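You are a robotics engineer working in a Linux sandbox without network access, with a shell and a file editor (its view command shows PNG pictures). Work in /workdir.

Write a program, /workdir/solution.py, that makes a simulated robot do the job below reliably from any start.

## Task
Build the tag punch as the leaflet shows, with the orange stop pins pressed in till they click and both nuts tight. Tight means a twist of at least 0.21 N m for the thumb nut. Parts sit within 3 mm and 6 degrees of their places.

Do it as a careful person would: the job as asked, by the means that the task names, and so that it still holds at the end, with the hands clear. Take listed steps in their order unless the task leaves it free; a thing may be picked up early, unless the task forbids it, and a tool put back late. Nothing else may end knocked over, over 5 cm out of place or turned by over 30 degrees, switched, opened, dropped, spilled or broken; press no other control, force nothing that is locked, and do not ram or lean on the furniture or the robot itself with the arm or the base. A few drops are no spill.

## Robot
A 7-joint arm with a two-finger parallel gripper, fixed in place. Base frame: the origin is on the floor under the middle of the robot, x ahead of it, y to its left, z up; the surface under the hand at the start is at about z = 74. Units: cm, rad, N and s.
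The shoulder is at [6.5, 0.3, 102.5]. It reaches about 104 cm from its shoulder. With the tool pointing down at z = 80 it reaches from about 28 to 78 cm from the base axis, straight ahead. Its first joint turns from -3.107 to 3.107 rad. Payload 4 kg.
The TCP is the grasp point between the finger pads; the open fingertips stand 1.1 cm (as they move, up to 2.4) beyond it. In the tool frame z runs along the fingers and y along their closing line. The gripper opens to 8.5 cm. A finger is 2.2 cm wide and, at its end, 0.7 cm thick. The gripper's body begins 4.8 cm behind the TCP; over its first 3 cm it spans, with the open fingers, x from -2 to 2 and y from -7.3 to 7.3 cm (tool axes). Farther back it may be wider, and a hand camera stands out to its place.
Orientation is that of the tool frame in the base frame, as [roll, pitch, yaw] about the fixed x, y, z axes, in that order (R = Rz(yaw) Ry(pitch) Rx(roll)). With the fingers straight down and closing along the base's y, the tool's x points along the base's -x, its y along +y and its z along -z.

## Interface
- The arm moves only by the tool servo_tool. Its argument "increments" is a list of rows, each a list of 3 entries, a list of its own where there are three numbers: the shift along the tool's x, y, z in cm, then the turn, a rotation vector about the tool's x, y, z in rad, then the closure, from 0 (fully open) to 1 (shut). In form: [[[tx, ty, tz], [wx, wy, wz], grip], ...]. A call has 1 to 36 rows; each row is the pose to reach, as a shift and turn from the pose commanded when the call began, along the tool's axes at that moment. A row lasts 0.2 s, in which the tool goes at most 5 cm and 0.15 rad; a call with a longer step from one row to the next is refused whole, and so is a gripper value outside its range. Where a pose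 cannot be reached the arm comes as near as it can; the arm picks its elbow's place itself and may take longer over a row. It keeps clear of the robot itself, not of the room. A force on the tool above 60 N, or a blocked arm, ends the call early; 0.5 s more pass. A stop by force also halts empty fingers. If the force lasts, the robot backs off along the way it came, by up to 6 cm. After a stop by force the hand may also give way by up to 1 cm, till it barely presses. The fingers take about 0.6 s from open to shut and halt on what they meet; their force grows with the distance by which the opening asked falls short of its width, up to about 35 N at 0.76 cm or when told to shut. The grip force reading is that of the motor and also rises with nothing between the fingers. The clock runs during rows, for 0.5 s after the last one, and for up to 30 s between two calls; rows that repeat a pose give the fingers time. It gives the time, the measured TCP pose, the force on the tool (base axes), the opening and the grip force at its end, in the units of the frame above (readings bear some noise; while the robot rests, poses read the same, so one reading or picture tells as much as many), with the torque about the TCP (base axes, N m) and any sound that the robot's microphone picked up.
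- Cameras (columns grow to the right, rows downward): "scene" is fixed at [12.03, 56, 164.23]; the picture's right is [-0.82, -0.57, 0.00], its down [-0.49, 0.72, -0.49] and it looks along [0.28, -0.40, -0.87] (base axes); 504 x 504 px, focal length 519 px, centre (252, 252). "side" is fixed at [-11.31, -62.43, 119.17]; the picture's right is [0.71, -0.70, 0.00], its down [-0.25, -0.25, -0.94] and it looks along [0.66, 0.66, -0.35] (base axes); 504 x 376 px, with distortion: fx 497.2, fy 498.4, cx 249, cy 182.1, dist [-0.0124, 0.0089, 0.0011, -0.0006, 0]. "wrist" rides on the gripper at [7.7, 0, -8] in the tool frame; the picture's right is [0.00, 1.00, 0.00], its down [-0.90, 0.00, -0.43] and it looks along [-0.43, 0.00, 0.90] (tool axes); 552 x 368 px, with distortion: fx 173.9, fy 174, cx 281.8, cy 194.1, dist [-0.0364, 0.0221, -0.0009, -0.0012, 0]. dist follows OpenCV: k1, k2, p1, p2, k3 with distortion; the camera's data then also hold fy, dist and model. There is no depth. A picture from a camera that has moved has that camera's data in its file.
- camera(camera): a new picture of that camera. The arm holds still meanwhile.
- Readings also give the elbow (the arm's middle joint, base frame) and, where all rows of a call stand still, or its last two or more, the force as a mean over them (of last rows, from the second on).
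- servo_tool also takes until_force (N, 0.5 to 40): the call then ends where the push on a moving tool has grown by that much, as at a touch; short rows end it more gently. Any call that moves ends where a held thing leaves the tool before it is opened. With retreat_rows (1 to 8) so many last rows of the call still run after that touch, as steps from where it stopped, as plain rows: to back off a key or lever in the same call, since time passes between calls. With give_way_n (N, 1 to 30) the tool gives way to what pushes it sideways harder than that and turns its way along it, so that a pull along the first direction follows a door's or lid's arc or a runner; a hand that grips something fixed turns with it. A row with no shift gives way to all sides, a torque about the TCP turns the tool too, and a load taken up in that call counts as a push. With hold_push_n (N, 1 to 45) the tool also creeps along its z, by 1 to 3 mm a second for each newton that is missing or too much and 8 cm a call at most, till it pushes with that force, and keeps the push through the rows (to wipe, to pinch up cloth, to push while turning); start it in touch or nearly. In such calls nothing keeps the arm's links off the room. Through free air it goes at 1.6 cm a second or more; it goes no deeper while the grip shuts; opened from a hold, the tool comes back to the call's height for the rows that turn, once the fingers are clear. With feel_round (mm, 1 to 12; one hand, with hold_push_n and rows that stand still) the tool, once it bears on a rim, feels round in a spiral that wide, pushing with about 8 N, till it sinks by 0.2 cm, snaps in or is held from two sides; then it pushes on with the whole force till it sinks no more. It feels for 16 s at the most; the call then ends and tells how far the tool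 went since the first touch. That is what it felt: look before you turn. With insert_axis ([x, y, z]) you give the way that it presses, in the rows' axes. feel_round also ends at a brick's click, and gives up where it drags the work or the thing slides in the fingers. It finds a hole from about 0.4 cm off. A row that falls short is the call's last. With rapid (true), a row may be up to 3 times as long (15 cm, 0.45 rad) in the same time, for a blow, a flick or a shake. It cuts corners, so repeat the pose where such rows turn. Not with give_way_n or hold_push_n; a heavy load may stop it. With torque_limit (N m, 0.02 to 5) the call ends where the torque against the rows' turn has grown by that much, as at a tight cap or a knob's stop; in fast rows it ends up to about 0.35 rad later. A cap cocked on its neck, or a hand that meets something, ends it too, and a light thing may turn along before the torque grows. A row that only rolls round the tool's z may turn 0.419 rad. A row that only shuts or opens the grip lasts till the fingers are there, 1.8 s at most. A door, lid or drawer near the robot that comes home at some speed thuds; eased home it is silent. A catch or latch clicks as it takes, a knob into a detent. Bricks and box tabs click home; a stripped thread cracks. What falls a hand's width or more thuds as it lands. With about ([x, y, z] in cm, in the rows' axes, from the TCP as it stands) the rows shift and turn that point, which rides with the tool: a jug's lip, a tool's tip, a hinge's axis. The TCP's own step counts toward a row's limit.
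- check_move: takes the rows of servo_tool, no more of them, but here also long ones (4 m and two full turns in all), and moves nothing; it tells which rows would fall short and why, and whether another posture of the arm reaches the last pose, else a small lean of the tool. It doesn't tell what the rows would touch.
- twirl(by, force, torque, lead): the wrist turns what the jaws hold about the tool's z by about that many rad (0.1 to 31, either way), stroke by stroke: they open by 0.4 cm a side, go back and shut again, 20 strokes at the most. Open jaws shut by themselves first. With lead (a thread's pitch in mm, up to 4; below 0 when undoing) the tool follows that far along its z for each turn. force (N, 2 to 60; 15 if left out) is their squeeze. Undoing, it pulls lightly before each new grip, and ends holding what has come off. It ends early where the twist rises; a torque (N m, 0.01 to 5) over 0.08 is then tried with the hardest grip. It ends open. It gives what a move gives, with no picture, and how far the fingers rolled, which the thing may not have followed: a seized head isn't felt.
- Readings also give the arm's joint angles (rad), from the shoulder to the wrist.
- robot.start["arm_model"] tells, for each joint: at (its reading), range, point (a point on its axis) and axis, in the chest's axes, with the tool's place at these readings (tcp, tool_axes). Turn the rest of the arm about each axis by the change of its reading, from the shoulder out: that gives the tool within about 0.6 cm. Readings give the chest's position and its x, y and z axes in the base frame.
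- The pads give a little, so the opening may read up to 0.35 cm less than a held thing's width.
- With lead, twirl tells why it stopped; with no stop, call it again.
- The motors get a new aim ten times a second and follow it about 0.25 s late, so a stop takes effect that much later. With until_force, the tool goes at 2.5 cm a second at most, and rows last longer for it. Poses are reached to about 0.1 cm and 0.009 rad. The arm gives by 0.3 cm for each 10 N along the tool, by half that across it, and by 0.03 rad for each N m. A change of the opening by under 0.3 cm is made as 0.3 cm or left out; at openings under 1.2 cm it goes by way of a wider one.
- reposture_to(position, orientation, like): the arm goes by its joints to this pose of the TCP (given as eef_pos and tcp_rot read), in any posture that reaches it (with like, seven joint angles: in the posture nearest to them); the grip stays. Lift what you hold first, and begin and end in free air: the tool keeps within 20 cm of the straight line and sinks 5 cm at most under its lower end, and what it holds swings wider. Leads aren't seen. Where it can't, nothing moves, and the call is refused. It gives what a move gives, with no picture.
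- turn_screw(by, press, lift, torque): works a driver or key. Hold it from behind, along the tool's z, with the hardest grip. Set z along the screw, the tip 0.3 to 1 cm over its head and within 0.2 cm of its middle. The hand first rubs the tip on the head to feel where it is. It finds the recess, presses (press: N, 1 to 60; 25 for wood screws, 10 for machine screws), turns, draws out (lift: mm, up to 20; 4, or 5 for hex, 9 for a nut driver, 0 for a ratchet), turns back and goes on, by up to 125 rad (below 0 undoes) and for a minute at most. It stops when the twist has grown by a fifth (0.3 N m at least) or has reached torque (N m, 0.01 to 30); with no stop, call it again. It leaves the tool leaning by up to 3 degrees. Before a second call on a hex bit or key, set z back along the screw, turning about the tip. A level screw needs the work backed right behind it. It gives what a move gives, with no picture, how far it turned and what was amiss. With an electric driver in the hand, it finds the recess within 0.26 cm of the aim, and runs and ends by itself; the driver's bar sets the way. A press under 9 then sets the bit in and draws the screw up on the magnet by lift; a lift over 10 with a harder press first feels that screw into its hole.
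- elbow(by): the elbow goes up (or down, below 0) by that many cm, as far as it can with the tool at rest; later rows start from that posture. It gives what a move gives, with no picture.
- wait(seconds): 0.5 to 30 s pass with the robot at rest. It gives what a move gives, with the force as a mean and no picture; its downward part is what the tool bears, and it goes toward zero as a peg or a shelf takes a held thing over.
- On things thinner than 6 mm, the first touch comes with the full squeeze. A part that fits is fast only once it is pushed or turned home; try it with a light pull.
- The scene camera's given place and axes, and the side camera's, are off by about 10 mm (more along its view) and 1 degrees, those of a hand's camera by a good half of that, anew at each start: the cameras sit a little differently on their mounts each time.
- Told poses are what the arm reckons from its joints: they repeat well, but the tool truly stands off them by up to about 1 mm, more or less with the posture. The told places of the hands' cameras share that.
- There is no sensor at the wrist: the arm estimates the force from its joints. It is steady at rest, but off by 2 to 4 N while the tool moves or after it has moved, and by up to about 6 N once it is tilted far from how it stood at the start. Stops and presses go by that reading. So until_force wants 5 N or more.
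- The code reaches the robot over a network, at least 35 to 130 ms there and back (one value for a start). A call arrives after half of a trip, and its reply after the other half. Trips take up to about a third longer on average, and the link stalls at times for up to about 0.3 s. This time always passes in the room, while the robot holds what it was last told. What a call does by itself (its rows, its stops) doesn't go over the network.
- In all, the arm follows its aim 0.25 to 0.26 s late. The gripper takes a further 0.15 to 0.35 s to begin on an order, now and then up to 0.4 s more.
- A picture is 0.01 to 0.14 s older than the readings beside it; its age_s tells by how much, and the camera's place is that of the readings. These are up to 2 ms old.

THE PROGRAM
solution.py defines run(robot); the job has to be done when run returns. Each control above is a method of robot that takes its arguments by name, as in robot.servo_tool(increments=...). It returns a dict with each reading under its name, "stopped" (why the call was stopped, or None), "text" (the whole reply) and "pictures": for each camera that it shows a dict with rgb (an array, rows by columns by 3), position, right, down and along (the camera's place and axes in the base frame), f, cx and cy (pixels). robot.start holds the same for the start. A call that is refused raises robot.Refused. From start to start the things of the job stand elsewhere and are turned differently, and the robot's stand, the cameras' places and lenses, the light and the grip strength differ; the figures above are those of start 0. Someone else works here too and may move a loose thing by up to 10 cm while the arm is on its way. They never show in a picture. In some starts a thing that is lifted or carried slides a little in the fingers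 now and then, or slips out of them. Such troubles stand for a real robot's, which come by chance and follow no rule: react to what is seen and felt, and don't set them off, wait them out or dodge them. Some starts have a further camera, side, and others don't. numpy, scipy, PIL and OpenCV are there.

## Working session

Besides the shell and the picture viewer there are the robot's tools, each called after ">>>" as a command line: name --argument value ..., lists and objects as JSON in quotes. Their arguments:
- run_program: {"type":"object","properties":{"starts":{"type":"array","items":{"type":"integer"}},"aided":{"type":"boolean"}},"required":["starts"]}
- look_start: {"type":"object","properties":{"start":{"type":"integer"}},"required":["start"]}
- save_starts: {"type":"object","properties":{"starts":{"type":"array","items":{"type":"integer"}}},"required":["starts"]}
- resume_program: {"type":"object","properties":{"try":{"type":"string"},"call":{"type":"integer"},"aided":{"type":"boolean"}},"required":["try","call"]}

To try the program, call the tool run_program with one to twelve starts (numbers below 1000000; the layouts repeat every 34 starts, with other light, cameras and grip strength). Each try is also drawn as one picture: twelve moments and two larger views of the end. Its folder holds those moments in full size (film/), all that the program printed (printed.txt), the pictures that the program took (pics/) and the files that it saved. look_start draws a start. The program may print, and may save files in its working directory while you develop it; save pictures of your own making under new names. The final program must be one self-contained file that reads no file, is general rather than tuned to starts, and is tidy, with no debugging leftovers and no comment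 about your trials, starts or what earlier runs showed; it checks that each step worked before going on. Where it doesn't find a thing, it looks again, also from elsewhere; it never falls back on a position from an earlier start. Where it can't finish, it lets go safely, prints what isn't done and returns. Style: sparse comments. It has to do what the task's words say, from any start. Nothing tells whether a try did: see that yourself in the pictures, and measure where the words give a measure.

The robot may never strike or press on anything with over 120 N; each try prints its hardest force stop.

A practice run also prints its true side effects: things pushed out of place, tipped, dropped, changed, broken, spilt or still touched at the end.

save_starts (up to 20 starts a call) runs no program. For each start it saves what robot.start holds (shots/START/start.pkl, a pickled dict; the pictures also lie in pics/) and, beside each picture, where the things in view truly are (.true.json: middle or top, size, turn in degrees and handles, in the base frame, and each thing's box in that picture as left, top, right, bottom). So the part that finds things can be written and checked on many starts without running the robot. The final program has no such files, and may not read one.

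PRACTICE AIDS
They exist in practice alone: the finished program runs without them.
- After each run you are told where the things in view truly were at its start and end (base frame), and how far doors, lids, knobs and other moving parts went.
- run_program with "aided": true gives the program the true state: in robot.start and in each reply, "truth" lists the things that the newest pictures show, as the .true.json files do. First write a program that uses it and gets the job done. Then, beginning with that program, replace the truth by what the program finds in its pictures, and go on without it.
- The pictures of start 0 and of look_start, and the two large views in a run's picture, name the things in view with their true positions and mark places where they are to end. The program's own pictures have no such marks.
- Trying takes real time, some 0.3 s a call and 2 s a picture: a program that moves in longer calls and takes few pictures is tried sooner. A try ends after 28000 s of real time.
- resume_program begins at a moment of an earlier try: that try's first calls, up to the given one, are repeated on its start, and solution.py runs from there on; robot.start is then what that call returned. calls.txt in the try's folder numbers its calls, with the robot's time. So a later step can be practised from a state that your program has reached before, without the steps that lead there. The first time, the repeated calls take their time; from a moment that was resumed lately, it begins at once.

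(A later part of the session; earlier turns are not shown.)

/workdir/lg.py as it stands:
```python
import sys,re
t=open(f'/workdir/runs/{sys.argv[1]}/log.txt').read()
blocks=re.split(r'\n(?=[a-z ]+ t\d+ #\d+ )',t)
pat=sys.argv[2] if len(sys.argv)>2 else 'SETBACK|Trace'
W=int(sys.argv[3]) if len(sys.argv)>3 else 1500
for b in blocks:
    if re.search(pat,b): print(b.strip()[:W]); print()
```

>>> run_program --starts '[1,3,7,11,14,15,17,18,19,20]'

```text
start 1: the program ran to its end; ended at 1228 s after 608 calls; force stops 0; side effects: none; picture: runs/022_start1/film.png
truly, at the start (base frame, cm): punch base middle [35.4, 39.0, 80.1], turned -45.0 degrees; die plate middle [8.9, 55.1, 75.6], turned 43.0 degrees; stripper plate middle [54.9, 13.5, 75.6], turned 69.0 degrees; punch plate middle [3.5, 60.8, 75.6], turned 43.0 degrees; head plate middle [65.3, 8.6, 75.7], turned -94.0 degrees; die button middle [34.6, 11.8, 74.9], turned 154.0 degrees; hole punch middle [30.3, 28.4, 76.4], turned -148.0 degrees; die button middle [38.3, 24.5, 74.9], turned 82.0 degrees; hole punch middle [16.5, 33.7, 76.4], turned -113.0 degrees; die button middle [45.0, 46.9, 74.9], turned -75.0 degrees; hole punch middle [63.2, 33.6, 76.4], turned 31.0 degrees; spacer collar middle [35.1, 21.5, 74.4], turned 107.0 degrees; rubber spring middle [39.4, 47.5, 75.2], turned 32.0 degrees; washer middle [30.7, 58.3, 75.3], turned -58.0 degrees; spacer collar middle [28.2, 22.6, 74.4], turned 117.0 degrees; rubber spring middle [25.0, 66.2, 75.2], turned 149.0 degrees
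truly, at the end (base frame, cm): punch base middle [35.4, 39.0, 80.1], turned -45.0 degrees; die plate middle [35.0, 38.6, 76.6], turned 135.0 degrees; stripper plate middle [35.1, 38.5, 78.2], turned 135.0 degrees; punch plate middle [35.0, 38.6, 81.4], turned 135.0 degrees; head plate middle [35.0, 38.5, 83.3], turned -45.0 degrees; die button middle [38.0, 35.6, 76.1], turned -116.0 degrees; hole punch middle [32.1, 41.6, 80.3], turned -102.0 degrees; die button middle [35.0, 38.5, 76.1], turned 40.0 degrees; hole punch middle [35.0, 38.6, 80.3], turned -144.0 degrees; die button middle [32.1, 41.5, 76.1], turned -153.0 degrees; hole punch middle [37.9, 35.6, 80.3], turned 91.0 degrees; spacer collar middle [29.5, 44.1, 77.4], turned 118.0 degrees; rubber spring middle [29.5, 44.1, 79.8], turned 17.0 degrees; washer middle [40.5, 33.0, 84.1], turned -77.0 degrees; spacer collar middle [40.5, 33.0, 77.4], turned 123.0 degrees; rubber spring middle [40.5, 33.0, 79.8], turned 103.0 degrees
The tag punch is built.

start 3: the program ran to its end; ended at 1327 s after 704 calls; force stops 0; side effects: none; picture: runs/022_start3/film.png
truly, at the start (base frame, cm): punch base middle [44.9, 43.2, 80.1], turned 123.0 degrees; die plate middle [24.2, 58.3, 75.6], turned 56.0 degrees; stripper plate middle [59.3, 21.4, 75.6], turned 39.0 degrees; punch plate middle [17.8, 62.6, 75.6], turned 56.0 degrees; head plate middle [64.0, 8.6, 75.4], turned 15.0 degrees; die button middle [24.6, 38.0, 74.9], turned -133.0 degrees; hole punch middle [34.6, 37.2, 76.4], turned -57.0 degrees; die button middle [20.7, 41.9, 74.9], turned -149.0 degrees; hole punch middle [40.9, 32.8, 76.4], turned 119.0 degrees; die button middle [51.5, 56.0, 74.9], turned -163.0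 degrees; hole punch middle [42.5, 23.4, 76.4], turned -116.0 degrees; spacer collar middle [47.4, 59.8, 74.4], turned 76.0 degrees; rubber spring middle [27.3, 49.3, 75.2], turned -141.0 degrees; washer middle [33.1, 71.5, 75.3], turned -45.0 degrees; spacer collar middle [32.3, 34.3, 74.4], turned 39.0 degrees; rubber spring middle [31.7, 80.1, 75.2], turned 127.0 degrees
truly, at the end (base frame, cm): punch base middle [44.9, 43.2, 80.1], turned 123.0 degrees; die plate middle [45.4, 43.6, 76.6], turned 123.0 degrees; stripper plate middle [45.4, 43.6, 78.2], turned 123.0 degrees; punch plate middle [45.4, 43.6, 81.4], turned 123.0 degrees; head plate middle [45.4, 43.6, 83.3], turned 123.0 degrees; die button middle [45.4, 43.6, 76.1], turned -129.0 degrees; hole punch middle [45.4, 43.6, 80.4], turned -86.0 degrees; die button middle [43.1, 47.1, 76.1], turned 94.0 degrees; hole punch middle [47.7, 40.1, 80.4], turned 153.0 degrees; die button middle [47.7, 40.1, 76.1], turned 121.0 degrees; hole punch middle [43.1, 47.1, 80.4], turned -69.0 degrees; spacer collar middle [41.1, 50.1, 77.4], turned 47.0 degrees; rubber spring middle [49.6, 37.1, 79.8], turned -167.0 degrees; washer middle [41.2, 50.1, 84.1], turned -112.0 degrees; spacer collar middle [49.7, 37.1, 77.4], turned -8.0 degrees; rubber spring middle [41.1, 50.1, 79.8], turned 71.0 degrees
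Setback: no hole punch lies where the fingers can take it.
Setback: the washer slipped out of the fingers.
The tag punch is built.

start 7: the program ran to its end; ended at 1402 s after 737 calls; force stops 0; side effects: none; picture: runs/022_start7/film.png
truly, at the start (base frame, cm): punch base middle [39.7, 47.2, 80.1], turned -42.0 degrees; die plate middle [18.9, 66.0, 75.6], turned 47.0 degrees; stripper plate middle [56.6, 19.6, 75.6], turned 33.0 degrees; punch plate middle [13.2, 71.3, 75.6], turned 47.0 degrees; head plate middle [80.4, 22.8, 74.6], turned 47.0 degrees; die button middle [48.3, 52.1, 74.9], turned -150.0 degrees; hole punch middle [40.5, 25.3, 76.4], turned 5.0 degrees; die button middle [31.3, 43.6, 74.9], turned 115.0 degrees; hole punch middle [48.5, 37.1, 76.4], turned -66.0 degrees; die button middle [40.6, 62.2, 74.9], turned -94.0 degrees; hole punch middle [38.8, 30.2, 76.4], turned -47.0 degrees; spacer collar middle [23.7, 58.7, 74.4], turned -156.0 degrees; rubber spring middle [27.8, 37.3, 75.2], turned 112.0 degrees; washer middle [32.2, 70.1, 75.3], turned -59.0 degrees; spacer collar middle [53.0, 48.9, 74.4], turned 127.0 degrees; rubber spring middle [10.7, 52.8, 75.2], turned 54.0 degrees
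truly, at the end (base frame, cm): punch base middle [39.7, 47.2, 80.1], turned -43.0 degrees; die plate middle [39.3, 46.8, 76.6], turned 137.0 degrees; stripper plate middle [39.3, 46.8, 78.2], turned 137.0 degrees; punch plate middle [39.3, 46.7, 81.4], turned 137.0 degrees; head plate middle [39.3, 46.7, 83.3], turned 137.0 degrees; die button middle [39.4, 46.7, 76.1], turned -120.0 degrees; hole punch middle [42.3, 43.9, 80.4], turned 65.0 degrees; die button middle [36.2, 49.5, 76.1], turned 43.0 degrees; hole punch middle [36.2, 49.6, 80.3], turned -78.0 degrees; die button middle [42.4, 43.9, 76.1], turned -31.0 degrees; hole punch middle [39.3, 46.7, 80.3], turned -46.0 degrees; spacer collar middle [33.6, 52.0, 77.4], turned -177.0 degrees; rubber spring middle [33.6, 52.0, 79.8], turned 100.0 degrees; washer middle [45.1, 41.4, 84.1], turned -89.0 degrees; spacer collar middle [45.1, 41.4, 77.4], turned 127.0 degrees; rubber spring middle [45.1, 41.4, 79.8], turned 12.0 degrees
Setback: the spacer collar is not where it was seen.
Setback: the arm stopped short of its aim.
The tag punch is built.

start 11: the program ran to its end; ended at 1303 s after 658 calls; force stops 0; side effects: none; picture: runs/022_start11/film.png
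truly, at the start (base frame, cm): punch base middle [33.9, 47.4, 80.1], turned -49.0 degrees; die plate middle [5.8, 67.8, 75.6], turned 40.0 degrees; stripper plate middle [54.1, 29.1, 75.6], turned 54.0 degrees; punch plate middle [0.8, 73.8, 75.6], turned 40.0 degrees; head plate middle [64.9, 21.0, 75.3], turned 73.0 degrees; die button middle [20.6, 38.1, 74.9], turned 124.0 degrees; hole punch middle [29.2, 28.5, 76.4], turned 17.0 degrees; die button middle [42.3, 56.4, 74.9], turned 163.0 degrees; hole punch middle [50.5, 47.3, 76.4], turned -96.0 degrees; die button middle [23.6, 57.6, 74.9], turned 126.0 degrees; hole punch middle [31.1, 32.4, 76.4], turned 10.0 degrees; spacer collar middle [25.4, 41.6, 74.4], turned -73.0 degrees; rubber spring middle [11.8, 59.2, 75.2], turned 18.0 degrees; washer middle [25.2, 72.0, 75.3], turned -51.0 degrees; spacer collar middle [13.8, 47.8, 74.4], turned -25.0 degrees; rubber spring middle [16.0, 67.9, 75.2], turned 128.0 degrees
truly, at the end (base frame, cm): punch base middle [33.9, 47.4, 80.1], turned -49.0 degrees; die plate middle [33.4, 47.1, 76.6], turned 131.0 degrees; stripper plate middle [33.4, 47.0, 78.2], turned 131.0 degrees; punch plate middle [33.4, 47.0, 81.4], turned 131.0 degrees; head plate middle [33.4, 47.0, 83.3], turned 131.0 degrees; die button middle [36.2, 43.9, 76.1], turned 168.0 degrees; hole punch middle [36.2, 43.9, 80.4], turned 56.0 degrees; die button middle [30.7, 50.2, 76.1], turned 68.0 degrees; hole punch middle [33.5, 47.0, 80.3], turned -101.0 degrees; die button middle [33.4, 47.0, 76.1], turned 105.0 degrees; hole punch middle [30.7, 50.2, 80.3], turned 52.0 degrees; spacer collar middle [28.3, 52.9, 77.4], turned -97.0 degrees; rubber spring middle [28.3, 52.9, 79.8],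 turned -31.0 degrees; washer middle [38.6, 41.1, 84.1], turned -87.0 degrees; spacer collar middle [38.6, 41.2, 77.4], turned -68.0 degrees; rubber spring middle [38.6, 41.1, 79.8], turned 55.0 degrees
Setback: the thumb nut slipped out of the fingers.
The tag punch is built.

start 14: the program ran to its end; ended at 1544 s after 780 calls; force stops 0; side effects: none; picture: runs/022_start14/film.png
truly, at the start (base frame, cm): punch base middle [59.8, 7.0, 80.1], turned -91.0 degrees; die plate middle [59.1, 37.6, 75.6], turned 4.0 degrees; stripper plate middle [65.9, -24.9, 75.6], turned -9.0 degrees; punch plate middle [58.5, 45.4, 75.6], turned 4.0 degrees; head plate middle [58.7, -37.9, 75.2], turned -39.0 degrees; die button middle [43.1, 6.1, 74.9], turned 161.0 degrees; hole punch middle [68.2, 0.8, 76.4], turned 129.0 degrees; die button middle [48.4, -5.8, 74.9], turned -175.0 degrees; hole punch middle [46.6, 19.4, 76.4], turned 148.0 degrees; die button middle [45.4, 36.6, 74.9], turned 89.0 degrees; hole punch middle [57.6, -6.1, 76.4], turned 170.0 degrees; spacer collar middle [49.1, 52.5, 74.4], turned 163.0 degrees; rubber spring middle [41.4, 28.0, 75.2], turned -165.0 degrees; washer middle [70.3, 30.5, 75.3], turned -79.0 degrees; spacer collar middle [58.6, 29.4, 74.4], turned 79.0 degrees; rubber spring middle [70.8, 6.5, 75.2], turned 51.0 degrees
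truly, at the end (base frame, cm): punch base middle [59.8, 7.0, 80.1], turned -91.0 degrees; die plate middle [51.2, 7.3, 74.4], turned 94.0 degrees; stripper plate middle [59.2, 7.0, 77.4], turned 89.0 degrees; punch plate middle [59.2, 7.0, 80.6], turned 89.0 degrees; head plate middle [59.2, 7.0, 82.6], turned 90.0 degrees; die button middle [59.2, 11.1, 76.1], turned 71.0 degrees; hole punch middle [59.3, 11.2, 79.6], turned 166.0 degrees; die button middle [59.2, 7.0, 76.1], turned -134.0 degrees; hole punch middle [59.2, 2.8, 79.6], turned 163.0 degrees; die button middle [59.2, 2.8, 76.1], turned 118.0 degrees; hole punch middle [59.2, 7.0, 79.6], turned 123.0 degrees; spacer collar middle [59.1, -0.8, 76.6], turned 114.0 degrees; rubber spring middle [59.1, -0.9, 79.0], turned 150.0 degrees; washer middle [59.1, -0.8, 84.1], turned -109.0 degrees; spacer collar middle [59.3, 14.8, 76.6], turned 41.0 degrees; rubber spring middle [59.3, 14.8, 79.0], turned 37.0 degrees
Setback: the die plate slipped out of the fingers.
Setback: the stripper plate slipped out of the fingers.
Setback: the thumb nut slipped out of the fingers.
Setback: the thumb nut is not in its seat.
The tag punch is built.

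start 15: the program ran to its end; ended at 1751 s after 896 calls; force stops 0; side effects: none; picture: runs/022_start15/film.png
truly, at the start (base frame, cm): punch base middle [44.9, -4.7, 80.1], turned 86.0 degrees; die plate middle [40.1, 26.7, 75.6], turned -35.0 degrees; stripper plate middle [56.8, -35.9, 75.6], turned -19.0 degrees; punch plate middle [44.6, 33.1, 75.6], turned -35.0 degrees; head plate middle [36.2, -44.3, 74.6], turned -23.0 degrees; die button middle [28.1, -4.6, 74.9], turned 14.0 degrees; hole punch middle [69.7, -29.3, 76.4], turned 55.0 degrees; die button middle [52.1, 14.3, 74.9], turned -106.0 degrees; hole punch middle [52.6, -7.1, 76.4], turned -141.0 degrees; die button middle [56.6, -14.6, 74.9], turned 133.0 degrees; hole punch middle [27.6, -15.8, 76.4], turned 145.0 degrees; spacer collar middle [59.1, 25.6, 74.4], turned 160.0 degrees; rubber spring middle [33.0, 8.2, 75.2], turned 12.0 degrees; washer middle [63.3, 8.6, 75.3], turned -114.0 degrees; spacer collar middle [32.9, -18.8, 74.4], turned 77.0 degrees; rubber spring middle [38.4, 13.9, 75.2], turned -123.0 degrees
truly, at the end (base frame, cm): punch base middle [44.9, -4.7, 80.1], turned 86.0 degrees; die plate middle [45.5, -4.7, 76.6], turned -94.0 degrees; stripper plate middle [45.5, -4.7, 78.2], turned -93.0 degrees; punch plate middle [45.5, -4.7, 81.4], turned -94.0 degrees; head plate middle [45.5, -4.7, 83.3], turned -94.0 degrees; die button middle [45.5, -4.8, 76.1], turned -16.0 degrees; hole punch middle [45.5, -4.7, 80.4], turned 79.0 degrees; die button middle [45.7, -0.5, 76.1], turned 160.0 degrees; hole punch middle [45.2, -8.9, 80.4], turned -174.0 degrees; hole punch middle [45.8, -0.5, 80.4], turned -146.0 degrees; spacer collar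 middle [46.0, 3.1, 77.4], turned 136.0 degrees; rubber spring middle [45.0, -12.5, 79.8], turned -8.0 degrees; washer middle [46.0, 3.1, 84.1], turned -134.0 degrees; spacer collar middle [45.0, -12.5, 77.4], turned 106.0 degrees; rubber spring middle [46.0, 3.1, 79.8], turned -157.0 degrees; washer middle [45.1, -12.5, 84.1], turned -117.0 degrees
Setback: the fingers did not get the hole punch.
Setback: no hole punch lies where the fingers can take it.
Setback: no hole punch lies where the fingers can take it.
Setback: the hole punch is not where it was seen.
Setback: a hole punch is nowhere to be seen.
The tag punch is built.

start 17: the program ran to its end; ended at 1435 s after 849 calls; force stops 0; side effects: none; picture: runs/022_start17/film.png
truly, at the start (base frame, cm): punch base middle [64.7, 19.9, 80.1], turned -90.0 degrees; die plate middle [53.0, 48.6, 75.6], turned 2.0 degrees; stripper plate middle [60.6, -13.6, 75.6], turned 11.0 degrees; punch plate middle [52.8, 56.4, 75.6], turned 2.0 degrees; head plate middle [63.9, -21.6, 75.8], turned 172.0 degrees; die button middle [75.5, 5.3, 74.9], turned 77.0 degrees; hole punch middle [56.1, 11.5, 76.4], turned -159.0 degrees; die button middle [50.2, 22.5, 74.9], turned -54.0 degrees; hole punch middle [48.0, 7.7, 76.4], turned 101.0 degrees; die button middle [46.7, 16.3, 74.9], turned -32.0 degrees; hole punch middle [46.7, -22.3, 76.4], turned 70.0 degrees; spacer collar middle [75.4, 48.6, 74.4], turned -80.0 degrees; rubber spring middle [65.5, 33.8, 75.2], turned -174.0 degrees; washer middle [74.0, 42.2, 75.3], turned -108.0 degrees; spacer collar middle [47.7, 26.5, 74.4], turned 0.0 degrees; rubber spring middle [55.4, 42.0, 75.2], turned 164.0 degrees
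truly, at the end (base frame, cm): punch base middle [64.7, 19.9, 80.1], turned -90.0 degrees; die plate middle [64.1, 19.9, 76.6], turned 90.0 degrees; stripper plate middle [60.6, -13.6, 75.6], turned 11.0 degrees; punch plate middle [52.8, 56.4, 75.6], turned 2.0 degrees; head plate middle [63.9, -21.6, 75.8], turned 172.0 degrees; die button middle [64.1, 19.9, 76.1], turned 108.0 degrees; hole punch middle [56.1, 11.5, 76.4], turned -159.0 degrees; die button middle [64.1, 24.1, 76.1], turned -155.0 degrees; hole punch middle [48.0, 7.7, 76.4], turned 101.0 degrees; die button middle [64.1, 15.7, 76.1], turned 27.0 degrees; hole punch middle [46.7, -22.3, 76.4], turned 70.0 degrees; spacer collar middle [64.2, 12.1, 77.4], turned -120.0 degrees; rubber spring middle [65.5, 33.8, 75.2], turned -174.0 degrees; washer middle [74.0, 42.2, 75.3], turned -108.0 degrees; spacer collar middle [64.1, 27.7, 77.4], turned -30.0 degrees; rubber spring middle [55.4, 42.0, 75.2], turned 164.0 degrees
Setback: the spacer collar is not in its seat.
Setback: a spacer collar is nowhere to be seen.
Setback: a spacer collar is nowhere to be seen.
Setback: a spacer collar is nowhere to be seen.
Setback: a spacer collar is nowhere to be seen.
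Setback: a spacer collar is nowhere to be seen.
Setback: a spacer collar is nowhere to be seen.
Setback: a spacer collar is nowhere to be seen.
Not done: spacer collar, stripper plate, rubber spring, rubber spring, punch plate, hole punch, hole punch, hole punch, head plate, washer, washer, thumb nut, thumb nut, tightening the nuts

start 18: the program ran to its end; ended at 1212 s after 620 calls; force stops 0; side effects: none; picture: runs/022_start18/film.png
truly, at the start (base frame, cm): punch base middle [29.7, 48.6, 80.1], turned 51.0 degrees; die plate middle [4.8, 67.2, 75.6], turned 46.0 degrees; stripper plate middle [42.5, 14.9, 75.6], turned 76.0 degrees; punch plate middle [-0.7, 72.7, 75.6], turned 46.0 degrees; head plate middle [52.2, 13.4, 75.8], turned 66.0 degrees; die button middle [28.8, 25.7, 74.9], turned 100.0 degrees; hole punch middle [39.8, 42.8, 76.4], turned 30.0 degrees; die button middle [42.1, 40.5, 74.9], turned 47.0 degrees; hole punch middle [30.4, 31.7, 76.4], turned -74.0 degrees; die button middle [24.1, 57.6, 74.9], turned -140.0 degrees; hole punch middle [44.0, 48.1, 76.4], turned 84.0 degrees; spacer collar middle [12.4, 46.2, 74.4], turned -171.0 degrees; rubber spring middle [21.0, 53.4, 75.2], turned -66.0 degrees; washer middle [25.5, 68.2, 75.3], turned -58.0 degrees; spacer collar middle [14.0, 51.6, 74.4], turned -155.0 degrees; rubber spring middle [18.9, 34.2, 75.2], turned 164.0 degrees
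truly, at the end (base frame, cm): punch base middle [29.6, 48.7, 80.1], turned 51.0 degrees; die plate middle [30.1, 48.3, 76.6], turned 51.0 degrees; stripper plate middle [30.2, 48.3, 78.2], turned 51.0 degrees; punch plate middle [30.2, 48.3, 81.4], turned 51.0 degrees; head plate middle [30.1, 48.3, 83.3], turned 51.0 degrees; die button middle [32.7, 51.5, 76.1], turned -87.0 degrees; hole punch middle [27.6, 45.0, 80.3], turned 82.0 degrees; die button middle [30.1, 48.3, 76.1], turned 55.0 degrees; hole punch middle [32.8, 51.6, 80.4], turned -24.0 degrees; die button middle [27.5, 45.0, 76.1], turned -148.0 degrees; hole punch middle [30.1, 48.3, 80.3], turned 178.0 degrees; spacer collar middle [35.0, 54.3, 77.4], turned -125.0 degrees; rubber spring middle [25.2, 42.2, 79.8], turned 2.0 degrees; washer middle [35.0, 54.3, 84.1], turned -10.0 degrees; spacer collar middle [25.2, 42.2, 77.4], turned -85.0 degrees; rubber spring middle [35.0, 54.3, 79.8], turned -157.0 degrees
The tag punch is built.

start 19: the program ran to its end; ended at 1383 s after 713 calls; force stops 0; side effects: none; picture: runs/022_start19/film.png
truly, at the start (base frame, cm): punch base middle [30.1, 38.2, 80.1], turned -139.0 degrees; die plate middle [6.2, 58.3, 75.6], turned 64.0 degrees; stripper plate middle [52.1, 19.1, 75.6], turned 19.0 degrees; punch plate middle [-0.9, 61.7, 75.6], turned 64.0 degrees; head plate middle [61.0, 5.4, 74.6], turned 22.0 degrees; die button middle [14.9, 41.5, 74.9], turned 34.0 degrees; hole punch middle [67.4, 33.6, 76.4], turned -173.0 degrees; die button middle [32.1, 25.5, 74.9], turned -101.0 degrees; hole punch middle [23.2, 22.8, 76.4], turned -90.0 degrees; die button middle [25.7, 45.4, 74.9], turned -159.0 degrees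; hole punch middle [36.0, 28.6, 76.4], turned -73.0 degrees; spacer collar middle [26.2, 57.0, 74.4], turned 48.0 degrees; rubber spring middle [18.4, 54.8, 75.2], turned -48.0 degrees; washer middle [19.9, 65.7, 75.3], turned -16.0 degrees; spacer collar middle [13.1, 81.5, 74.4], turned -173.0 degrees; rubber spring middle [39.6, 34.2, 75.2], turned 21.0 degrees
truly, at the end (base frame, cm): punch base middle [30.1, 38.2, 80.1], turned -139.0 degrees; die plate middle [29.8, 38.7, 76.6], turned 41.0 degrees; stripper plate middle [29.8, 38.7, 78.2], turned 41.0 degrees; punch plate middle [29.8, 38.7, 81.4], turned 40.0 degrees; head plate middle [29.7, 38.7, 83.3], turned 41.0 degrees; die button middle [29.7, 38.7, 76.1], turned 62.0 degrees; hole punch middle [29.7, 38.7, 80.3], turned -73.0 degrees; die button middle [32.9, 41.4, 76.1], turned 59.0 degrees; hole punch middle [26.6, 36.1, 80.3], turned -64.0 degrees; die button middle [26.6, 35.9, 76.1], turned -169.0 degrees; hole punch middle [33.0, 41.4, 80.3], turned -35.0 degrees; spacer collar middle [35.6, 43.7, 77.4], turned 106.0 degrees; rubber spring middle [23.8, 33.6, 79.8], turned 7.0 degrees; washer middle [23.8, 33.6, 84.1], turned 38.0 degrees; spacer collar middle [23.8, 33.6, 77.4], turned -129.0 degrees; rubber spring middle [35.6, 43.8, 79.8], turned 107.0 degrees
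Setback: the die button is not where it was seen.
Setback: no hole punch lies where the fingers can take it.
The tag punch is built.

start 20: the program ran to its end; ended at 1417 s after 884 calls; force stops 0; side effects: none; picture: runs/022_start20/film.png
truly, at the start (base frame, cm): punch base middle [36.2, 32.5, 80.1], turned 140.0 degrees; die plate middle [12.9, 55.7, 75.6], turned 24.0 degrees; stripper plate middle [53.6, 17.1, 75.6], turned 38.0 degrees; punch plate middle [9.6, 62.8, 75.6], turned 24.0 degrees; head plate middle [64.5, 7.1, 75.2], turned 3.0 degrees; die button middle [35.9, 56.6, 74.9], turned -142.0 degrees; hole punch middle [27.9, 28.8, 76.4], turned 35.0 degrees; die button middle [48.7, 43.4, 74.9], turned 9.0 degrees; hole punch middle [22.2, 25.7, 76.4], turned 68.0 degrees; die button middle [29.4, 48.7, 74.9], turned -40.0 degrees; hole punch middle [42.5, 15.4, 77.0], turned -1.0 degrees; spacer collar middle [40.1, 50.1, 74.4], turned 174.0 degrees; rubber spring middle [45.9, 37.3, 75.2], turned 46.0 degrees; washer middle [25.5, 63.8, 75.3], turned -36.0 degrees; spacer collar middle [23.8, 30.2, 74.4], turned 73.0 degrees; rubber spring middle [7.6, 40.4, 75.2], turned 15.0 degrees
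truly, at the end (base frame, cm): punch base middle [36.2, 32.5, 80.1], turned 140.0 degrees; die plate middle [36.6, 33.0, 76.6], turned -40.0 degrees; stripper plate middle [36.7, 33.0, 78.2], turned -40.0 degrees; punch plate middle [36.6, 33.0, 81.4], turned -40.0 degrees; head plate middle [64.5, 7.1, 75.2], turned 3.0 degrees; die button middle [33.4, 35.6, 76.1], turned 100.0 degrees; hole punch middle [39.9, 30.3, 80.4], turned -21.0 degrees; die button middle [39.8, 30.3, 76.1], turned 91.0 degrees; hole punch middle [36.6, 33.1, 80.4], turned 59.0 degrees; die button middle [36.6, 33.0, 76.1], turned -81.0 degrees; hole punch middle [39.3, 50.9, 74.5], turned -12.0 degrees; spacer collar middle [30.7, 38.0, 77.4], turned 159.0 degrees; rubber spring middle [42.6, 28.0, 79.8], turned 51.0 degrees; washer middle [25.5, 63.8, 75.3], turned -36.0 degrees; spacer collar middle [42.6, 28.0, 77.4], turned 97.0 degrees; rubber spring middle [30.6, 38.0, 79.8], turned -25.0 degrees
Setback: the hole punch is not where it was seen.
Setback: no hole punch lies where the fingers can take it.
Setback: a hole punch is nowhere to be seen.
Setback: the fingers did not get the hole punch.
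Setback: no hole punch lies where the fingers can take it.
Setback: no hole punch lies where the fingers can take it.
Setback: no hole punch lies where the fingers can take it.
Setback: the hole punch is not where it was seen.
Setback: no hole punch lies where the fingers can take it.
Not done: hole punch, head plate, washer, washer, thumb nut, thumb nut, tightening the nuts
```

```bash
cd /workdir
python3 lg.py 022_start14 'die plate t|SETBACK' 2500
```

```text
die plate t246 #175 at [58.8 37.7 75.2] lean 0.0/0.0 along 0.0 gap 0.70 twist -0.5 [1.00 [ 0.23 -0.01  0.  ]] [0.98 [0.01 0.   0.01]] [0.95 [ 0.02 -0.01  0.02]] open 4.0 held [-0.01  0.   -0.03]
  spin 3.14 twist 1.4 {#186 heard: thud stopped in row 20: the held thing left the tool; the commanded pose is now the measured one} 
  SETBACK #187 the die plate slipped out of the fingers ['mean force: [0.36, -0.62, -0.61]']

die plate t267 #187 base [0.9, 0.89] [59.11  7.05 73.97] -1.579
   pin block 0.93;   die plate 0.98 0.73;   stripper plate 0.99;   punch plate 0.81 0.31;   head plate 0.97 0.20;   spacer collar 0.90 0.80 0.44;   rubber spring 0.87 0.84 0.43;   hole punch 0.93 0.95 0.92 0.48;   washer 0.79 0.76 0.51;   thumb nut 0.98 0.92;clutter 774
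base[0.88 [-0.    0.03] -0.001] mount [ 0.953 -0.154  0.083] [-0.    -0.005  0.009]
seen[0.43 0.94 [ 0.02  0.04 -0.52]]

stripper plate t402 #267 at [ 65.9 -24.9  75.1] lean 0.0/0.0 along 0.0 gap 0.70 twist 0.2 [1.00 [ 0.06 -0.    0.  ]] [0.95 [0.01 0.02 0.01]] [0.93 [ 0.01 -0.01  0.02]] open 4.0 held [0.06 0.   0.02]
  spin 3.14 twist 1.4 {#278 stopped in row 1: the held thing left the tool; the commanded pose is now the measured one} 
  SETBACK #279 the stripper plate slipped out of the fingers ['mean force: [0.13, -1.03, -1.12]']

thumb nut t823 #553 at [59.7 22.9 74. ] lean 0.0/0.0 along 0.0 gap 0.70 twist 0.4 [1.00 [ 0.03 -0.03 -0.  ]] [0.88 [0.01 0.01 0.  ]] [0.88 [-0.02 -0.02  0.  ]] open 2.99 held [-0.02  0.    0.05]
  spin 1.57 twist -0.3 {#564 heard: thud stopped in row 10: the held thing left the tool; the commanded pose is now the measured one} 
  SETBACK #565 the thumb nut slipped out of the fingers ['mean force: [1.02, -0.27, -0.51]']

thumb nut t840 #565 base [0.93, 0.93] [59.125  7.054 74.001] -1.58
   pin block 0.93;   thumb nut 1.00 0.99;clutter 955
base[0.91 [-0.    0.03] -0.001] mount [ 0.953 -0.154  0.083] [-0.    -0.005  0.009]
seen[0.36 0.00 [-0.   -0.    0.01]] 
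  SETBACK #598 the thumb nut is not in its seat []
```

```bash
cd /workdir && python3 lg.py 022_start17 'spacer collar t' 900 | head -40
```

```text
spacer collar t271 #185 at [47.6 26.4 74. ] lean 0.0/0.0 along 0.0 gap 0.70 twist -0.0 [1.00 [ 0.05  0.09 -0.  ]] [0.96 [-0.01 -0.03  0.  ]] [0.89 [ 0.01  0.01 -0.  ]] open 2.4 held [ 0.03  0.   -0.  ]
  spin 1.57 twist -0.4 hold[0.88 [-0.02 -0.05 -0.  ] [-0.    -0.015  0.   ] | 0.92 [-0.03 -0.05 -0.02] -0.02] base[0.93 [ 0.01 -0.01] 0.000] (0.4 0.1 -3.0 F0)->10.20 F[ 1.  3. -0.] (-0.1 -0.3 -3.1 F-0)->5.07 F[ 0. -0.  0.] seen[0.80 0.97 [-0.01  0.01 -0.12]]

spacer collar t303 #209 at [75.2 48.5 74. ] lean 0.5/0.5 along 0.5 gap 0.70 twist -0.1 [1.00 [ 0.16  0.09 -0.  ]] [0.96 [-0.02 -0.   -0.  ]] [0.91 [ 0. -0. -0.]] open 2.36 held [ 0.01  0.   -0.01]
  spin 1.31 twist -0.5 hold[0.72 [ 0.1 -0.  -0. ] [-0.002 -0.009  0.   ] | 0.83 [ 0.04  0.   -0.3 ] 0.00] base[0.93 [ 0.02 -0.05] 0.000] (0.9 -0.3 -3.6 F2)->10.21 F[-1.  1.  2.] (-0.0 0.5 -3.2 F2)->5.07 F[-1.  1.  2.] seen[0.77 0.64 [0.03 0.04 0.73]] 
  SETBACK #233 the spacer collar is not in its seat []

spacer collar t335 #233 base [0.88, 0.87] [64.098 19.857 73.981] -1.565
   pin block 0.95;   stripper plate 1.00;   punch plate 0.85 0.30;   head plate 0.99 0.47;   spacer collar 0.44 0.37;   rubber spring 0.94 0.87 0.42;   hole punch 1.00 0.94 0.94 0.36;   washer 0.88 0.81 0.44;   thumb nut 1.00 0.96;clutter 639
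base[0.88 [-0.03  0.  ] 0.000] mount [ 0.464 -0.069  0.356] [-0.003  0.001  0.002]
leads [(0.91, array([43.9,  5.8, 74.3])), (0.85, array([54.4, 32.6, 75.8])), (0.77, array([ 61.6, -12.2,  75.3])), (0.75, array([ 56.1, -13.2,  75.8])), (0.75, array([ 69.1, -10.7,  75.8])), (0.71, array([ 52.6, -13.7,  75.8])), (0.71, array([ 52.4, -16.7,  75.8])), (0.67, array([ 59.9, -14.9,  76.8]))]

  search at [64.1 12.1 74. ] #265
   made out 0.65 [64.  12.  76.9] -> 0.74 [64.25 12.06 77.37] [-0.19  0.02  0.98]

  search at [43.9  5.8 74.3] #273
   made out 0.47 [50.8 -1.2 78.9] -> 0.19 [50

spacer collar t491 #321 base [0.86, 0.86] [64.09  19.871 73.986] -1.565
   pin block 0.92 0.03;   stripper plate 1.00 0.04;   punch plate 0.84 0.19;   head plate 0.99 0.42;   spacer collar 0.46 0.38;   rubber spring 0.89 0.88 0.42;   hole punch 0.99 0.96 0.96 0.45;   washer 0.76 0.74 0.52;   thumb nut 1.00 0.96 0.13;clutter 657
base[0.86 [-0.01  0.01] 0.000] mount [ 0.464 -0.069  0.356] [-0.003  0.001  0.002]
leads [(0.85, array([43.7,  5.9, 75.8])), (0.73, array([ 56.4, -15.9,  76.8])), (0.72, array([ 59.9, -12.6,  75.3])), (0.71, array([ 68.9, -10.6,  75.8])), (0.7, array([54.4, 32.6, 74.3])), (0.69, array([ 51.7, -14.1,  75.8])), (0.69, array([ 69.4, -12.9,  76.3])), (0.68, array([ 67.9, -11.6,  77.3]))]

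  search at [64.7 19.9 75.1] #353
   made out 0.38 [64.3 12.9 77.9] -> 0.54 [64.17 12.75 78.31] [0.98 0.18 0.04]
   made out 0.15 [64.1 26.8 77.4] -> 0.73 [64.1  27.68 77.49] [-0.01 

spacer collar t644 #409 base [0.89, 0.88] [64.102 19.865 73.975] -1.565
   pin block 0.93;   stripper plate 1.00;   punch plate 0.83 0.24;   head plate 0.98 0.48;   spacer collar 0.44 0.40;   rubber spring 0.89 0.90 0.40;   hole punch 0.97 0.95 0.96 0.54;   washer 0.85 0.82 0.53;   thumb nut 1.00 0.98;clutter 672
base[0.88 [-0. -0.] 0.001] mount [ 0.464 -0.069  0.356] [-0.003  0.001  0.002]
leads [(0.9, array([43.7,  5.9, 74.3])), (0.78, array([54.2, 32.4, 75.8])), (0.77, array([ 64.7, -11.6,  75.3])), (0.74, array([ 59.5, -12.6,  75.3])), (0.73, array([ 69.2, -10.9,  75.8])), (0.72, array([ 56. , -13.1,  75.8])), (0.69, array([ 52. , -16.4,  75.8])), (0.64, array([ 68. , -13.6,  76.3]))]

  search at [64.7 19.9 75.1] #441
   made out 0.37 [64.2 12.9 78.4] -> 0.55 [64.13 12.6  78.11] [0.58 0.66 0.48]
   made out 0.25 [64.  26.8 76.9] -> 0.31 [64.51 27.1  76.67] [ 0.79 -0.53  0.31]

  sea

spacer collar t802 #497 base [0.86, 0.86] [64.093 19.87  73.979] -1.564
   pin block 0.94;   stripper plate 1.00;   punch plate 0.83 0.28;   head plate 0.99 0.46;   spacer collar 0.45 0.37;   rubber spring 0.92 0.90 0.41;   hole punch 0.96 0.97 0.95 0.39;   washer 0.86 0.79 0.44;   thumb nut 0.99 0.96;clutter 661
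```

```bash
cd /workdir && for s in 3 7 11 19; do echo "=== $s"; python3 lg.py 022_start$s 'SETBACK|search|set down|SLID|Trace' 1500 | cut -c1-420; done
```

```text
=== 3
hole punch t500 #369 
  SETBACK #369 no hole punch lies where the fingers can take it []

hole punch t500 #369 base [0.77, 0.77] [45.382 43.606 73.983] 2.147
   pin block 0.92 0.09;   head plate 0.90 0.41;   hole punch 0.93 0.60;   washer 0.74 0.71 0.40;   thumb nut 1.00 0.89;clutter 2638
base[0.77 [-0.01 -0.02] 0.000] mount [-0.158  0.055  0.016] [-0.005  0.005  0.002]
leads [(1.12, array([47.8, 74.5, 78.8])), (1.11, array([47.8, 73.2, 79.3])), (1.1, array([47.8, 71.7, 79.8])), (1.06, array([47.6, 77. , 77.8])), (1.05, array([47.3, 75.2, 77.3])), (1.03, array([38.1, 50. , 76.3])), (0.98, array([38.3, 49. , 76.8])), (0.97, array([51.8, 93.7, 79.8]))]

  search at [42.4 23.5 78.3] #401
   made out 0.88 [42.3 23.4 78.4] -> 0.86 [42.53 23.45 78.32] [-0.  0.  1.]
at [42.5 23.4 74. ] lean 0.0/0.0 along 0.0 gap 0.70 twist -0.0 [0.94 [-0.08 -0.01 -0.  ]] [0.97 [ 0.03  0.02 -0.  ]] [0.79 [ 0.01 -0.02 -0.  ]] open 1.29 held [ 0.03  0.   -0.03]
  spin 5.50 twist 0.5 hold[0.89 [-0.04 -0.06  0.  ] [-0.02   0.001  0.   ] | 0.91 [-0.03 -0.06  0.02] 0.00] base[0.85 [-0.01 -0.03] -0.000] (0.2 0.1 0.2 F6)(0.6 -0.1 0.1 F6)(-0.2 0.2 0.1 F5)(0.7 -0.4 0.2 F4)(0.2 0.9 0.1 F6)(0.1 -1.3 0.1 F5)(1.3 0.1 0.1 F5)(-1.4 -0.2 -3.2 F1)->4.86 F[ 1. -0. -1.] (-0.7 -0.8 -2.7 F-0)->4.17 F[ 1. -4.  0.] seen[1.00 0.84 [ 0. -0. -0.]]

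washer t698 #499 at [33.  71.6 75.1] lean 0.2/0.2 along 0.4 gap 0.70 twist 0.1 [1.00 [ 0.06 -0.02 -0.  ]] [0.94 [-0.01  0.01 -0.  ]] [0.91 [ 0.    0.01 -0.  ]] open 2.4 held [ 0.05  0.   -0.05]
  spin 4.71 twist -0.4 {#510 heard: thud stopped in row 13: the held thing left the tool; the commanded pose is now the measured one} 
  SETBACK #511 the washer slipped out of the fingers ['mean force: [-1.65, -0.55, -1.02]']

washer t716 #511 base [0.9, 0.91] [45.398 43.596 73.991] 2.147
   pin block 0.89 0.07;   washer 0.43 0.33;   thumb nut 0.98 0.85;clutter 2625
base[0.92 [-0.01 -0.01] -0.000] mount [-0.158  0.055  0.016] [-0.005  0.005  0.002]
leads [(0.84, array([36. , 56.6, 74.3])), (0.82, array([53. , 37.8, 76.3])), (0.75, array([49. , 74.3, 74.3])), (0.74, array([62.7, 54.6, 74.3])), (0.7, array([70.5, 43.8, 74.3])), (0.7, array([72.2, 45. , 78.8])), (0.69, array([76. , 53.3, 75.3])), (0.67, array([77. , 55.8, 74.3]))]

  search at [35.5 51.6 90.3] #542
   made out 0.86 [35.8 56.4 74.1] -> 1.00 [36.   56.6  74.18] [0. 0. 1.]
at [36.  56.6 74. ] lean 0.0/0.0 along 0.0 gap 0.70 twist 0.5 [1.00 [ 0.03 -0.01 -0.  ]] [0.99 [-0.03  0.03 -0.  ]] [0.96 [ 0.01  0.01 -0.  ]] open 2.4 held [0.03 0.   0.05]
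  spin 4.71 twist -0.4 hold[0.79 [-0.06  0.01 -0.  ] [ 0.006 -0.009 -0.   ] | 0.79 [-0.03  0.01  0.03] -0.03] base[0.98 [ 0.02 -0.01] -0.000] (0.1 -0.3 -3.5 F-1)->10.18 F[-1.  1. -0.] seen[0.78 0.74 [-0.   -0.02 -0.13]]

=== 7
die button t102 #55 at [48.2 51.9 74. ] lean 0.0/0.0 along 0.0 gap 0.70 twist -0.1 [0.85 [0.01 0.13 0.  ]] [0.75 [-0.  0.  0.]] [0.55 [0. 0. 0.]] open 1.6 held [0.04 0.   0.04]
  spin 2.09 twist 0.4 hold[0.65 [ 0.1  -0.01 -0.  ] [ 0.001 -0.005  0.   ] | 0.89 [-0.06 -0.01 -0.34] -0.06] SLID base[0.91 [-0.03 -0.02] 0.001] base[0.92 [-0.    0.01] -0.001] (-0.0 -0.1 -1.9 F2)->2.01 F[-0.  0.  7.] (-0.1 -0.2 -1.8 F1)->2.02 F[-2.  1.  7.] (-0.4 -0.2 -2.0 F3)->2.00 F[-0.  1.  8.] (0.2 0.0 -1.8 F2)->2.02 F[-0. -0.  7.] (0.6 0.4 -1.4 F3)->2.06 F[-1.  1.  7.] (-0.0 -0.7 -1.6 F3)->2.01 F[-2. -1.  7.] (

spacer collar t297 #216 at [53.  48.7 74. ] lean 0.0/0.0 along 0.0 gap 0.70 twist -0.0 [1.00 [ 0.02  0.16 -0.  ]] [0.51 [ 0.  0. -0.]] [0.25 [-0.  0. -0.]] 
  SETBACK #224 the spacer collar is not where it was seen []

spacer collar t308 #224 base [0.87, 0.88] [39.299 46.692 73.946] -0.741
   pin block 0.95 0.10;   stripper plate 0.99;   punch plate 0.78 0.26;   head plate 0.97 0.39;   spacer collar 0.94 0.87 0.38;   rubber spring 0.89 0.80 0.43;   hole punch 0.98 0.96 0.90 0.44;   washer 0.75 0.72 0.62;   thumb nut 0.89 0.87;clutter 1599
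base[0.87 [-0.01 -0.01] -0.000] mount [-0.187  0.073  0.485] [ 0.005  0.001 -0.001]
leads [(0.93, array([59.2, 53.7, 74.3])), (0.92, array([46.2, 56.7, 74.3])), (0.91, array([23.7, 58.7, 74.3])), (0.82, array([63.2, 25.2, 75.3])), (0.78, array([45.2, 78.7, 75.3])), (0.74, array([57. , 21.2, 75.3])), (0.74, array([59.5, 22.9, 75.3])), (0.73, array([50.2, 16.9, 75.8]))]

  search at [59.1 53.6 74.4] #256
   made out 0.83 [59.  53.5 74.4] -> 0.88 [59.12 53.57 74.38] [-0.  0.  1.]
   made out 0.29 [62.9 46.6 79.4] -> 0.20 [62.93 46.11 78.9 ] [0.59 0.61 0.53]
   made out 0.18 [59.  53.3 74.4] -> 0.35 [59.12 53.57 74.38] [-0.  0.  1.]
   made out 0.12 [61.4 46.6 77.4] -> 0.13 [61.57 46.35 76.77] [ 0.71 -0.45  0.55]

  search at [23.7 58.6 74.4] #264
   made out 0.73 [23.6 58.5 74.4] -> 0.93 [23.69 58.65 74.37] [ 0. -0.  1.]
unwind [0.874, 1.157, -1.033, 1.051, 0.932, 1.36, 1.735]
at [23.7 58.7 74. ] lean 0.0/0.0 along 0.0 gap 0.70 twist 0.0 [1.00 [-0.01  0.02 -0.  ]] [0.97 [ 0.01 -0.    0.  ]] [0.93 [ 0.01 -0.    0.  ]] open 2.37 held [-0.    0.   -0.02]
  spin 1.57 twist -0.3 hold[0.88 [-0.06  0.02 -0.  ] [ 0.002 -0.01   0.   ] | 0.88 [0.01 0.02 0.07] -0.03] ba

head plate t692 #493 at [80.3 22.8 74. ] lean 0.1/0.1 along -4.3 gap 0.70 twist 0.6 [0.91 [-0.08  0.1  -0.09]] {#497 out of reach, approached as far as the arm can: row 4 (row 4: joint 4 at its end (1 is at the shoulder); short by 0.7 cm and 0.017 rad)} 
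  SETBACK #497 the arm stopped short of its aim ['out of reach, approached as far as the arm can: row 4 (row 4: joint 4 at its end (1 is at the shoulder); short by 0.7 cm and 0.017 rad)']

head plate t700 #497 base [0.81, 0.81] [39.284 46.696 73.975] -0.74
   pin block 0.94 0.11;   head plate 0.96 0.47;   washer 0.83 0.71 0.50;   thumb nut 0.94 0.85;clutter 1752
base[0.82 [-0.  0.] -0.001] mount [-0.187  0.073  0.485] [ 0.005  0.001 -0.001]
leads [(0.87, array([80.3, 22.7, 74.8])), (0.39, array([87.3,  0.7, 75.3]))]

  search at [80.3 22.7 74.7] #529
   made out 0.96 [79.9 22.3 74.2] -> 0.93 [80.35 22.73 74.57] [-0. -0.  1.]
at [80.4 22.7 74. ] lean 0.3/0.3 along 0.5 gap 0.70 twist 0.5 [0.90 [-0.03  0.03 -0.16]] [0.87 [-0.02  0.    0.06]] [0.79 [-0.    0.05  0.06]] open 4.0 held [ 0.07  0.   -0.06]
  spin 3.14 twist 1.5 hold[0.89 [-0.02  0.   -0.  ] [-0.008  0.004  0.001] | 0.99 [ 0.02  0.01 -0.33] -0.03] base[0.79 [-0.02  0.01] -0.001] (0.4 -0.2 -2.0 F-4)->10.22 F[ 1.  1. -0.] (-0.3 -0.7 -2.9 F-2)->9.16 F[ 2. -0.  4.] seen[0.95 1.00 [-0.02  0.01  0.05]]

=== 11
head plate t572 #399 at [64.9 21.1 74.8] lean 0.1/0.0 along 0.0 gap 0.70 twist 0.9 [0.96 [-0.01 -0.07 -0.28]] [0.91 [0.03 0.01 0.1 ]] [0.85 [0.02 0.01 0.04]] open 4.0 held [ 0.01  0.   -0.1 ]
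  spin 3.14 twist 1.2 hold[0.75 [ 0.1  -0.01  0.01] [ 0.011 -0.003  0.003] | 0.95 [ 0.07 -0.02  0.12] -0.02] SLID base[0.71 [ 0.02 -0.01] 0.000] (-0.0 -0.9 -2.9 F-2)->10.16 F[-1. -1. -1.] (0.4 -0.7 -2.6 F-2)->8.81 F[-1.  0. -1.] seen[0.89 1.00 [-0.01  0.01 -0.02]]

thumb nut t694 #489 at [ 7.6 45.8 74. ] lean 0.0/0.0 along 0.0 gap 0.70 twist 0.0 [1.00 [-0.04  0.05 -0.  ]] [0.95 [ 0.02 -0.    0.  ]] [0.90 [ 0.01 -0.    0.  ]] open 2.88 held [ 0.01  0.   -0.03]
{#499 stopped in row 7: the held thing left the tool; the commanded pose is now the measured one} 
  SETBACK #500 the thumb nut slipped out of the fingers ['mean force: [-0.25, 0.19, 0.38]']

thumb nut t707 #500 base [0.93, 0.92] [33.403 47.084 73.992] -0.848
   pin block 0.95 0.11;   thumb nut 0.98;clutter 2501
base[0.94 [-0.01 -0.01] -0.001] mount [ 0.191 -0.414 -0.222] [-0.006 -0.008  0.   ]
leads [(0.72, array([33.8, 46.6, 76.3])), (0.72, array([27.5, 53.1, 77.3])), (0.69, array([38.8, 40.6, 77.3])), (0.67, array([35.3, 43.3, 77.8])), (0.63, array([29.5, 50.1, 77.3])), (0.58, array([31.3, 49.6, 75.8])), (0.56, array([ 7. , 45.8, 74.3])), (0.54, array([32. , 46.3, 77.8]))]

  search at [ 7.4 45.8 74.7] #532
   made out 0.93 [ 7.1 45.7 74.6] -> 0.91 [ 7.35 45.79 74.74] [-0. -0.  1.]
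at [ 7.3 45.8 74. ] lean 0.0/0.0 along 0.0 gap 0.70 twist 0.0 [1.00 [-0.03 -0.03 -0.  ]] [0.89 [ 0.02  0.02 -0.  ]] [0.87 [ 0.01 -0.01  0.  ]] open 2.88 held [ 0.  0. -0.]
  spin 1.57 twist -0.2 hold[0.88 [ 0.02 -0.02 -0.  ] [ 0.005 -0.005 -0.   ] | 0.90 [ 0.01 -0.02 -0.02] -0.01] base[1.00 [-0.03  0.02] 0.000] (0.8 0.5 -0.1 F5)(0.3 1.1 -0.4 F6)(-0.4 -0.2 -3.6 F1)->11.09 F[-2. -1.  1.] seen[0.83 0.94 [0.02 0.02 0.07]]

=== 19
die button t0 #0 base [0.48, 0.94, 0.24, 0.27, 0.28, 0.23, 0.28, 0.23, 0.25, 0.23] [29.737 38.692 73.989] -2.431
   pin block 0.91;   die plate 0.99 0.50;   stripper plate 0.99;   punch plate 0.87 0.19;   head plate 0.99 0.17;   die button 0.83 0.79 0.78 0.41;   stop pin 0.88 0.85;   spacer collar 0.97 0.93 0.41;   rubber spring 0.97 0.94 0.37;   hole punch 0.97 0.98 0.90 0.60;   washer 0.92 0.86 0.35;   thumb nut 1.00 0.80 0.34;clutter 1901
base[0.95 [-0.02  0.04] -0.000] mount [-0.358 -0.238  0.046] [ 0.01   0.003 -0.003]
unwind [1.642, 0.656, 0.967, 1.689, -0.592, 1.115, -1.693]
at [25.7 45.4 74. ] lean 0.0/0.0 along 0.0 gap 0.70 twist -0.1 [0.85 [ 0.01 -0.01  0.  ]] [0.43 [0. 0. 0.]] 
  SETBACK #37 the die button is not where it was seen []

die button t72 #37 base [0.88, 0.88] [29.776 38.671 73.969] -2.432
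   pin block 0.91 0.08;   die plate 0.93 0.30;   stripper plate 0.99;   punch plate 0.82 0.14;   head plate 0.99 0.40;   die button 0.78 0.75 0.75 0.17;   stop pin 0.82 0.78;   spacer collar 0.90 0.76 0.42;   rubber spring 0.94 0.88 0.37;   hole punch 0.98 0.93 0.47 0.33;   washer 0.88 0.85 0.39;   thumb nut 0.92 0.85 0.34;clutter 2014
base[0.90 [ 0.   -0.01] 0.000] mount [-0.358 -0.238  0.046] [ 0.01   0.003 -0.003]
leads [(0.81, array([ 3.2, 67.4, 75.3])), (0.8, array([32.2, 25.6, 75.3])), (0.78, array([14.7, 41.6, 75.3])), (0.76, array([-4.5, 58.1, 75.8])), (0.76, array([17.5, 49.9, 75.3])), (0.75, array([ 1.5, 63.9, 75.3])), (0.75, array([-5.8, 53.9, 75.3])), (0.71, array([-1. , 59.9, 74.8]))]

  search at [17.6 49.9 74.9] #69
   made out 0.78 [17.3 49.8 75.8] -> 0.83 [17.57 49.92 74.9 ] [-0. -0.  1.]
   made out 0.36 [14.  42.9 79.8] -> 0.09 [14.07 42.98 79.28] [-0.12  0.21  0.97]
   made out 0.30 [15.1 49.7 74.3] -> 0.17 [14.69 49.52 75.1 ] [ 0.96 -0.25  0.13]
   made out 0.25 [16.7 49.8 76.3] -> 0.28 [17.1  49.68 76.75] [-0.37 -0.16  0.91]

  search at [14.9 41.5 74.9] #77
   made out 0.85 [14.8 41.4 75.3] -> 0.85 [14.93 41.53 74.9 ] [-0. -0.  1.]
   made out 0.62 [ 7.9 34.5 79.8] -> 0.17 [ 7.91 34.48 79.83] [-0.68 -0.68  0.3 ]
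   made out 0.39 [21.9 37.5 75.8] -> 0.43 [21.86 37.44 75.06] [ 0.56 -0.57  0.6 ]
   made out 0.38 [19.8 35.9 75.3] -> 0.32 [20.34 35.64 74.89] [-0. -0.  1.]

  search at [32.2 2

hole punch t562 #385 leads [(1.03, array([38.9, 58.2, 74.8])), (1.03, array([35.9, 62.2, 79.8])), (1.02, array([35.2, 62.2, 78.3])), (1.0, array([35.7, 63.5, 79.3])), (0.96, array([51.4, 71. , 76.3])), (0.95, array([38.9, 59. , 74.3])), (0.94, array([41.7, 56.5, 74.3])), (0.93, array([34.9, 63.2, 77.8]))]

  search at [30.2 38.2 75.1] #386
   made out 0.56 [28.  31.2 77.4] -> 0.58 [27.87 30.58 75.49] [ 0.65 -0.73  0.21]
   made out 0.55 [26.2 31.2 79.4] -> 0.35 [25.98 31.41 79.13] [ 0.64 -0.74 -0.19]
   made out 0.52 [29.3 31.4 73.9] -> 0.17 [29.03 31.89 74.88] [-0.76 -0.57 -0.31]

  search at [38.9 58.2 74.8] #394
   made out 0.57 [42.4 54.7 74.4] -> 0.61 [42.73 55.03 74.17] [-0.64 -0.76 -0.14]
at [36.1 28.6 74. ] lean 0.0/0.0 along 0.0 gap 0.70 twist 0.0 [0.96 [-0.05  0.04 -0.  ]] [0.98 [-0.01 -0.02 -0.  ]] [0.93 [ 0.   -0.02 -0.  ]] open 1.27 held [-0.03  0.   -0.01]
  spin 3.93 twist 0.5 hold[0.86 [-0.09  0.07  0.  ] [0.013 0.007 0.   ] | 0.86 [-0.09  0.07 -0.01] 0.01] base[0.84 [ 0.01 -0.02] 0.001] (-0.4 0.3 -3.8 F2)->4.92 F[-2. -2.  1.] (-0.7 0.6 -2.5 F2)->4.15 F[-4. -3.  2.] seen[1.00 0.84 [-0.02  0.02 -0.01]]

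hole punch t659 #450 
  SETBACK #450 no hole punch lies where the fingers can take it []

hole punch t659 #450 base [0.68, 0.71] [29.784 38.709 73.973] -2.433
   pin block 0.94;   head plate 0.99 0.42;   hole punch 0.99 0.59;   washer 0.87 0.78 0.67;   thumb nut 1.00 0.76 0.33;clutter 2076
base[0.79 [0.01 0.01] 0.001] mount [-0.358 -0.238  0.046] [ 0.01   0.003 -0.003]
leads [(1.05, array([48.5, 50. , 74.8])), (1.03, array([55. , 44.5, 74.8])), (0.99, array([62.7, 38. , 74.3])), (0.99, array([72.2, 52. , 77.3])), (0.96, array([51.7, 47.3, 74.8])), (0.94, array([73. , 53.5, 76.8])), (0.94, array([72. , 50.3, 79.3])), (0.94, array([38.7, 42.8, 74.3]))]

  search at [23.2 22.8 78.3] #481
   made out 0.88 [23.1 22.7 78.4] -> 0.95 [23.22 22.82 78.32] [-0. -0.  1.]
at [23.2 22.8 74. ] lean 0.0/0.0 along 0.0 gap 0.70 twist 0.1 [0.96 [-0.03 -0.04 -0.  ]] [0.98 [-0.  0. -0.]] [0.93 [-0.   -0.02 -0.  ]] open 1.27 held [-0.03  0.    0.03]
  spin 3.93 twist 0.4 hold[0.86 [-0.02 -0.01  0.  ] [ 0.006 -0.003  0.   ] | 0.91 [-0.04 -0.01 -0.03] -0.00] base[0.79 [-0.01  0.01] 0.000] (0.2 -0.0 -2.7 F-0)->4.87 F[-1. -0.  0.] (0.5 0.0 -2.9 F1)->4.10 F[-1. -0.  1.] seen[1.00 0.82 [-0.   -0.   -0.12]]
```

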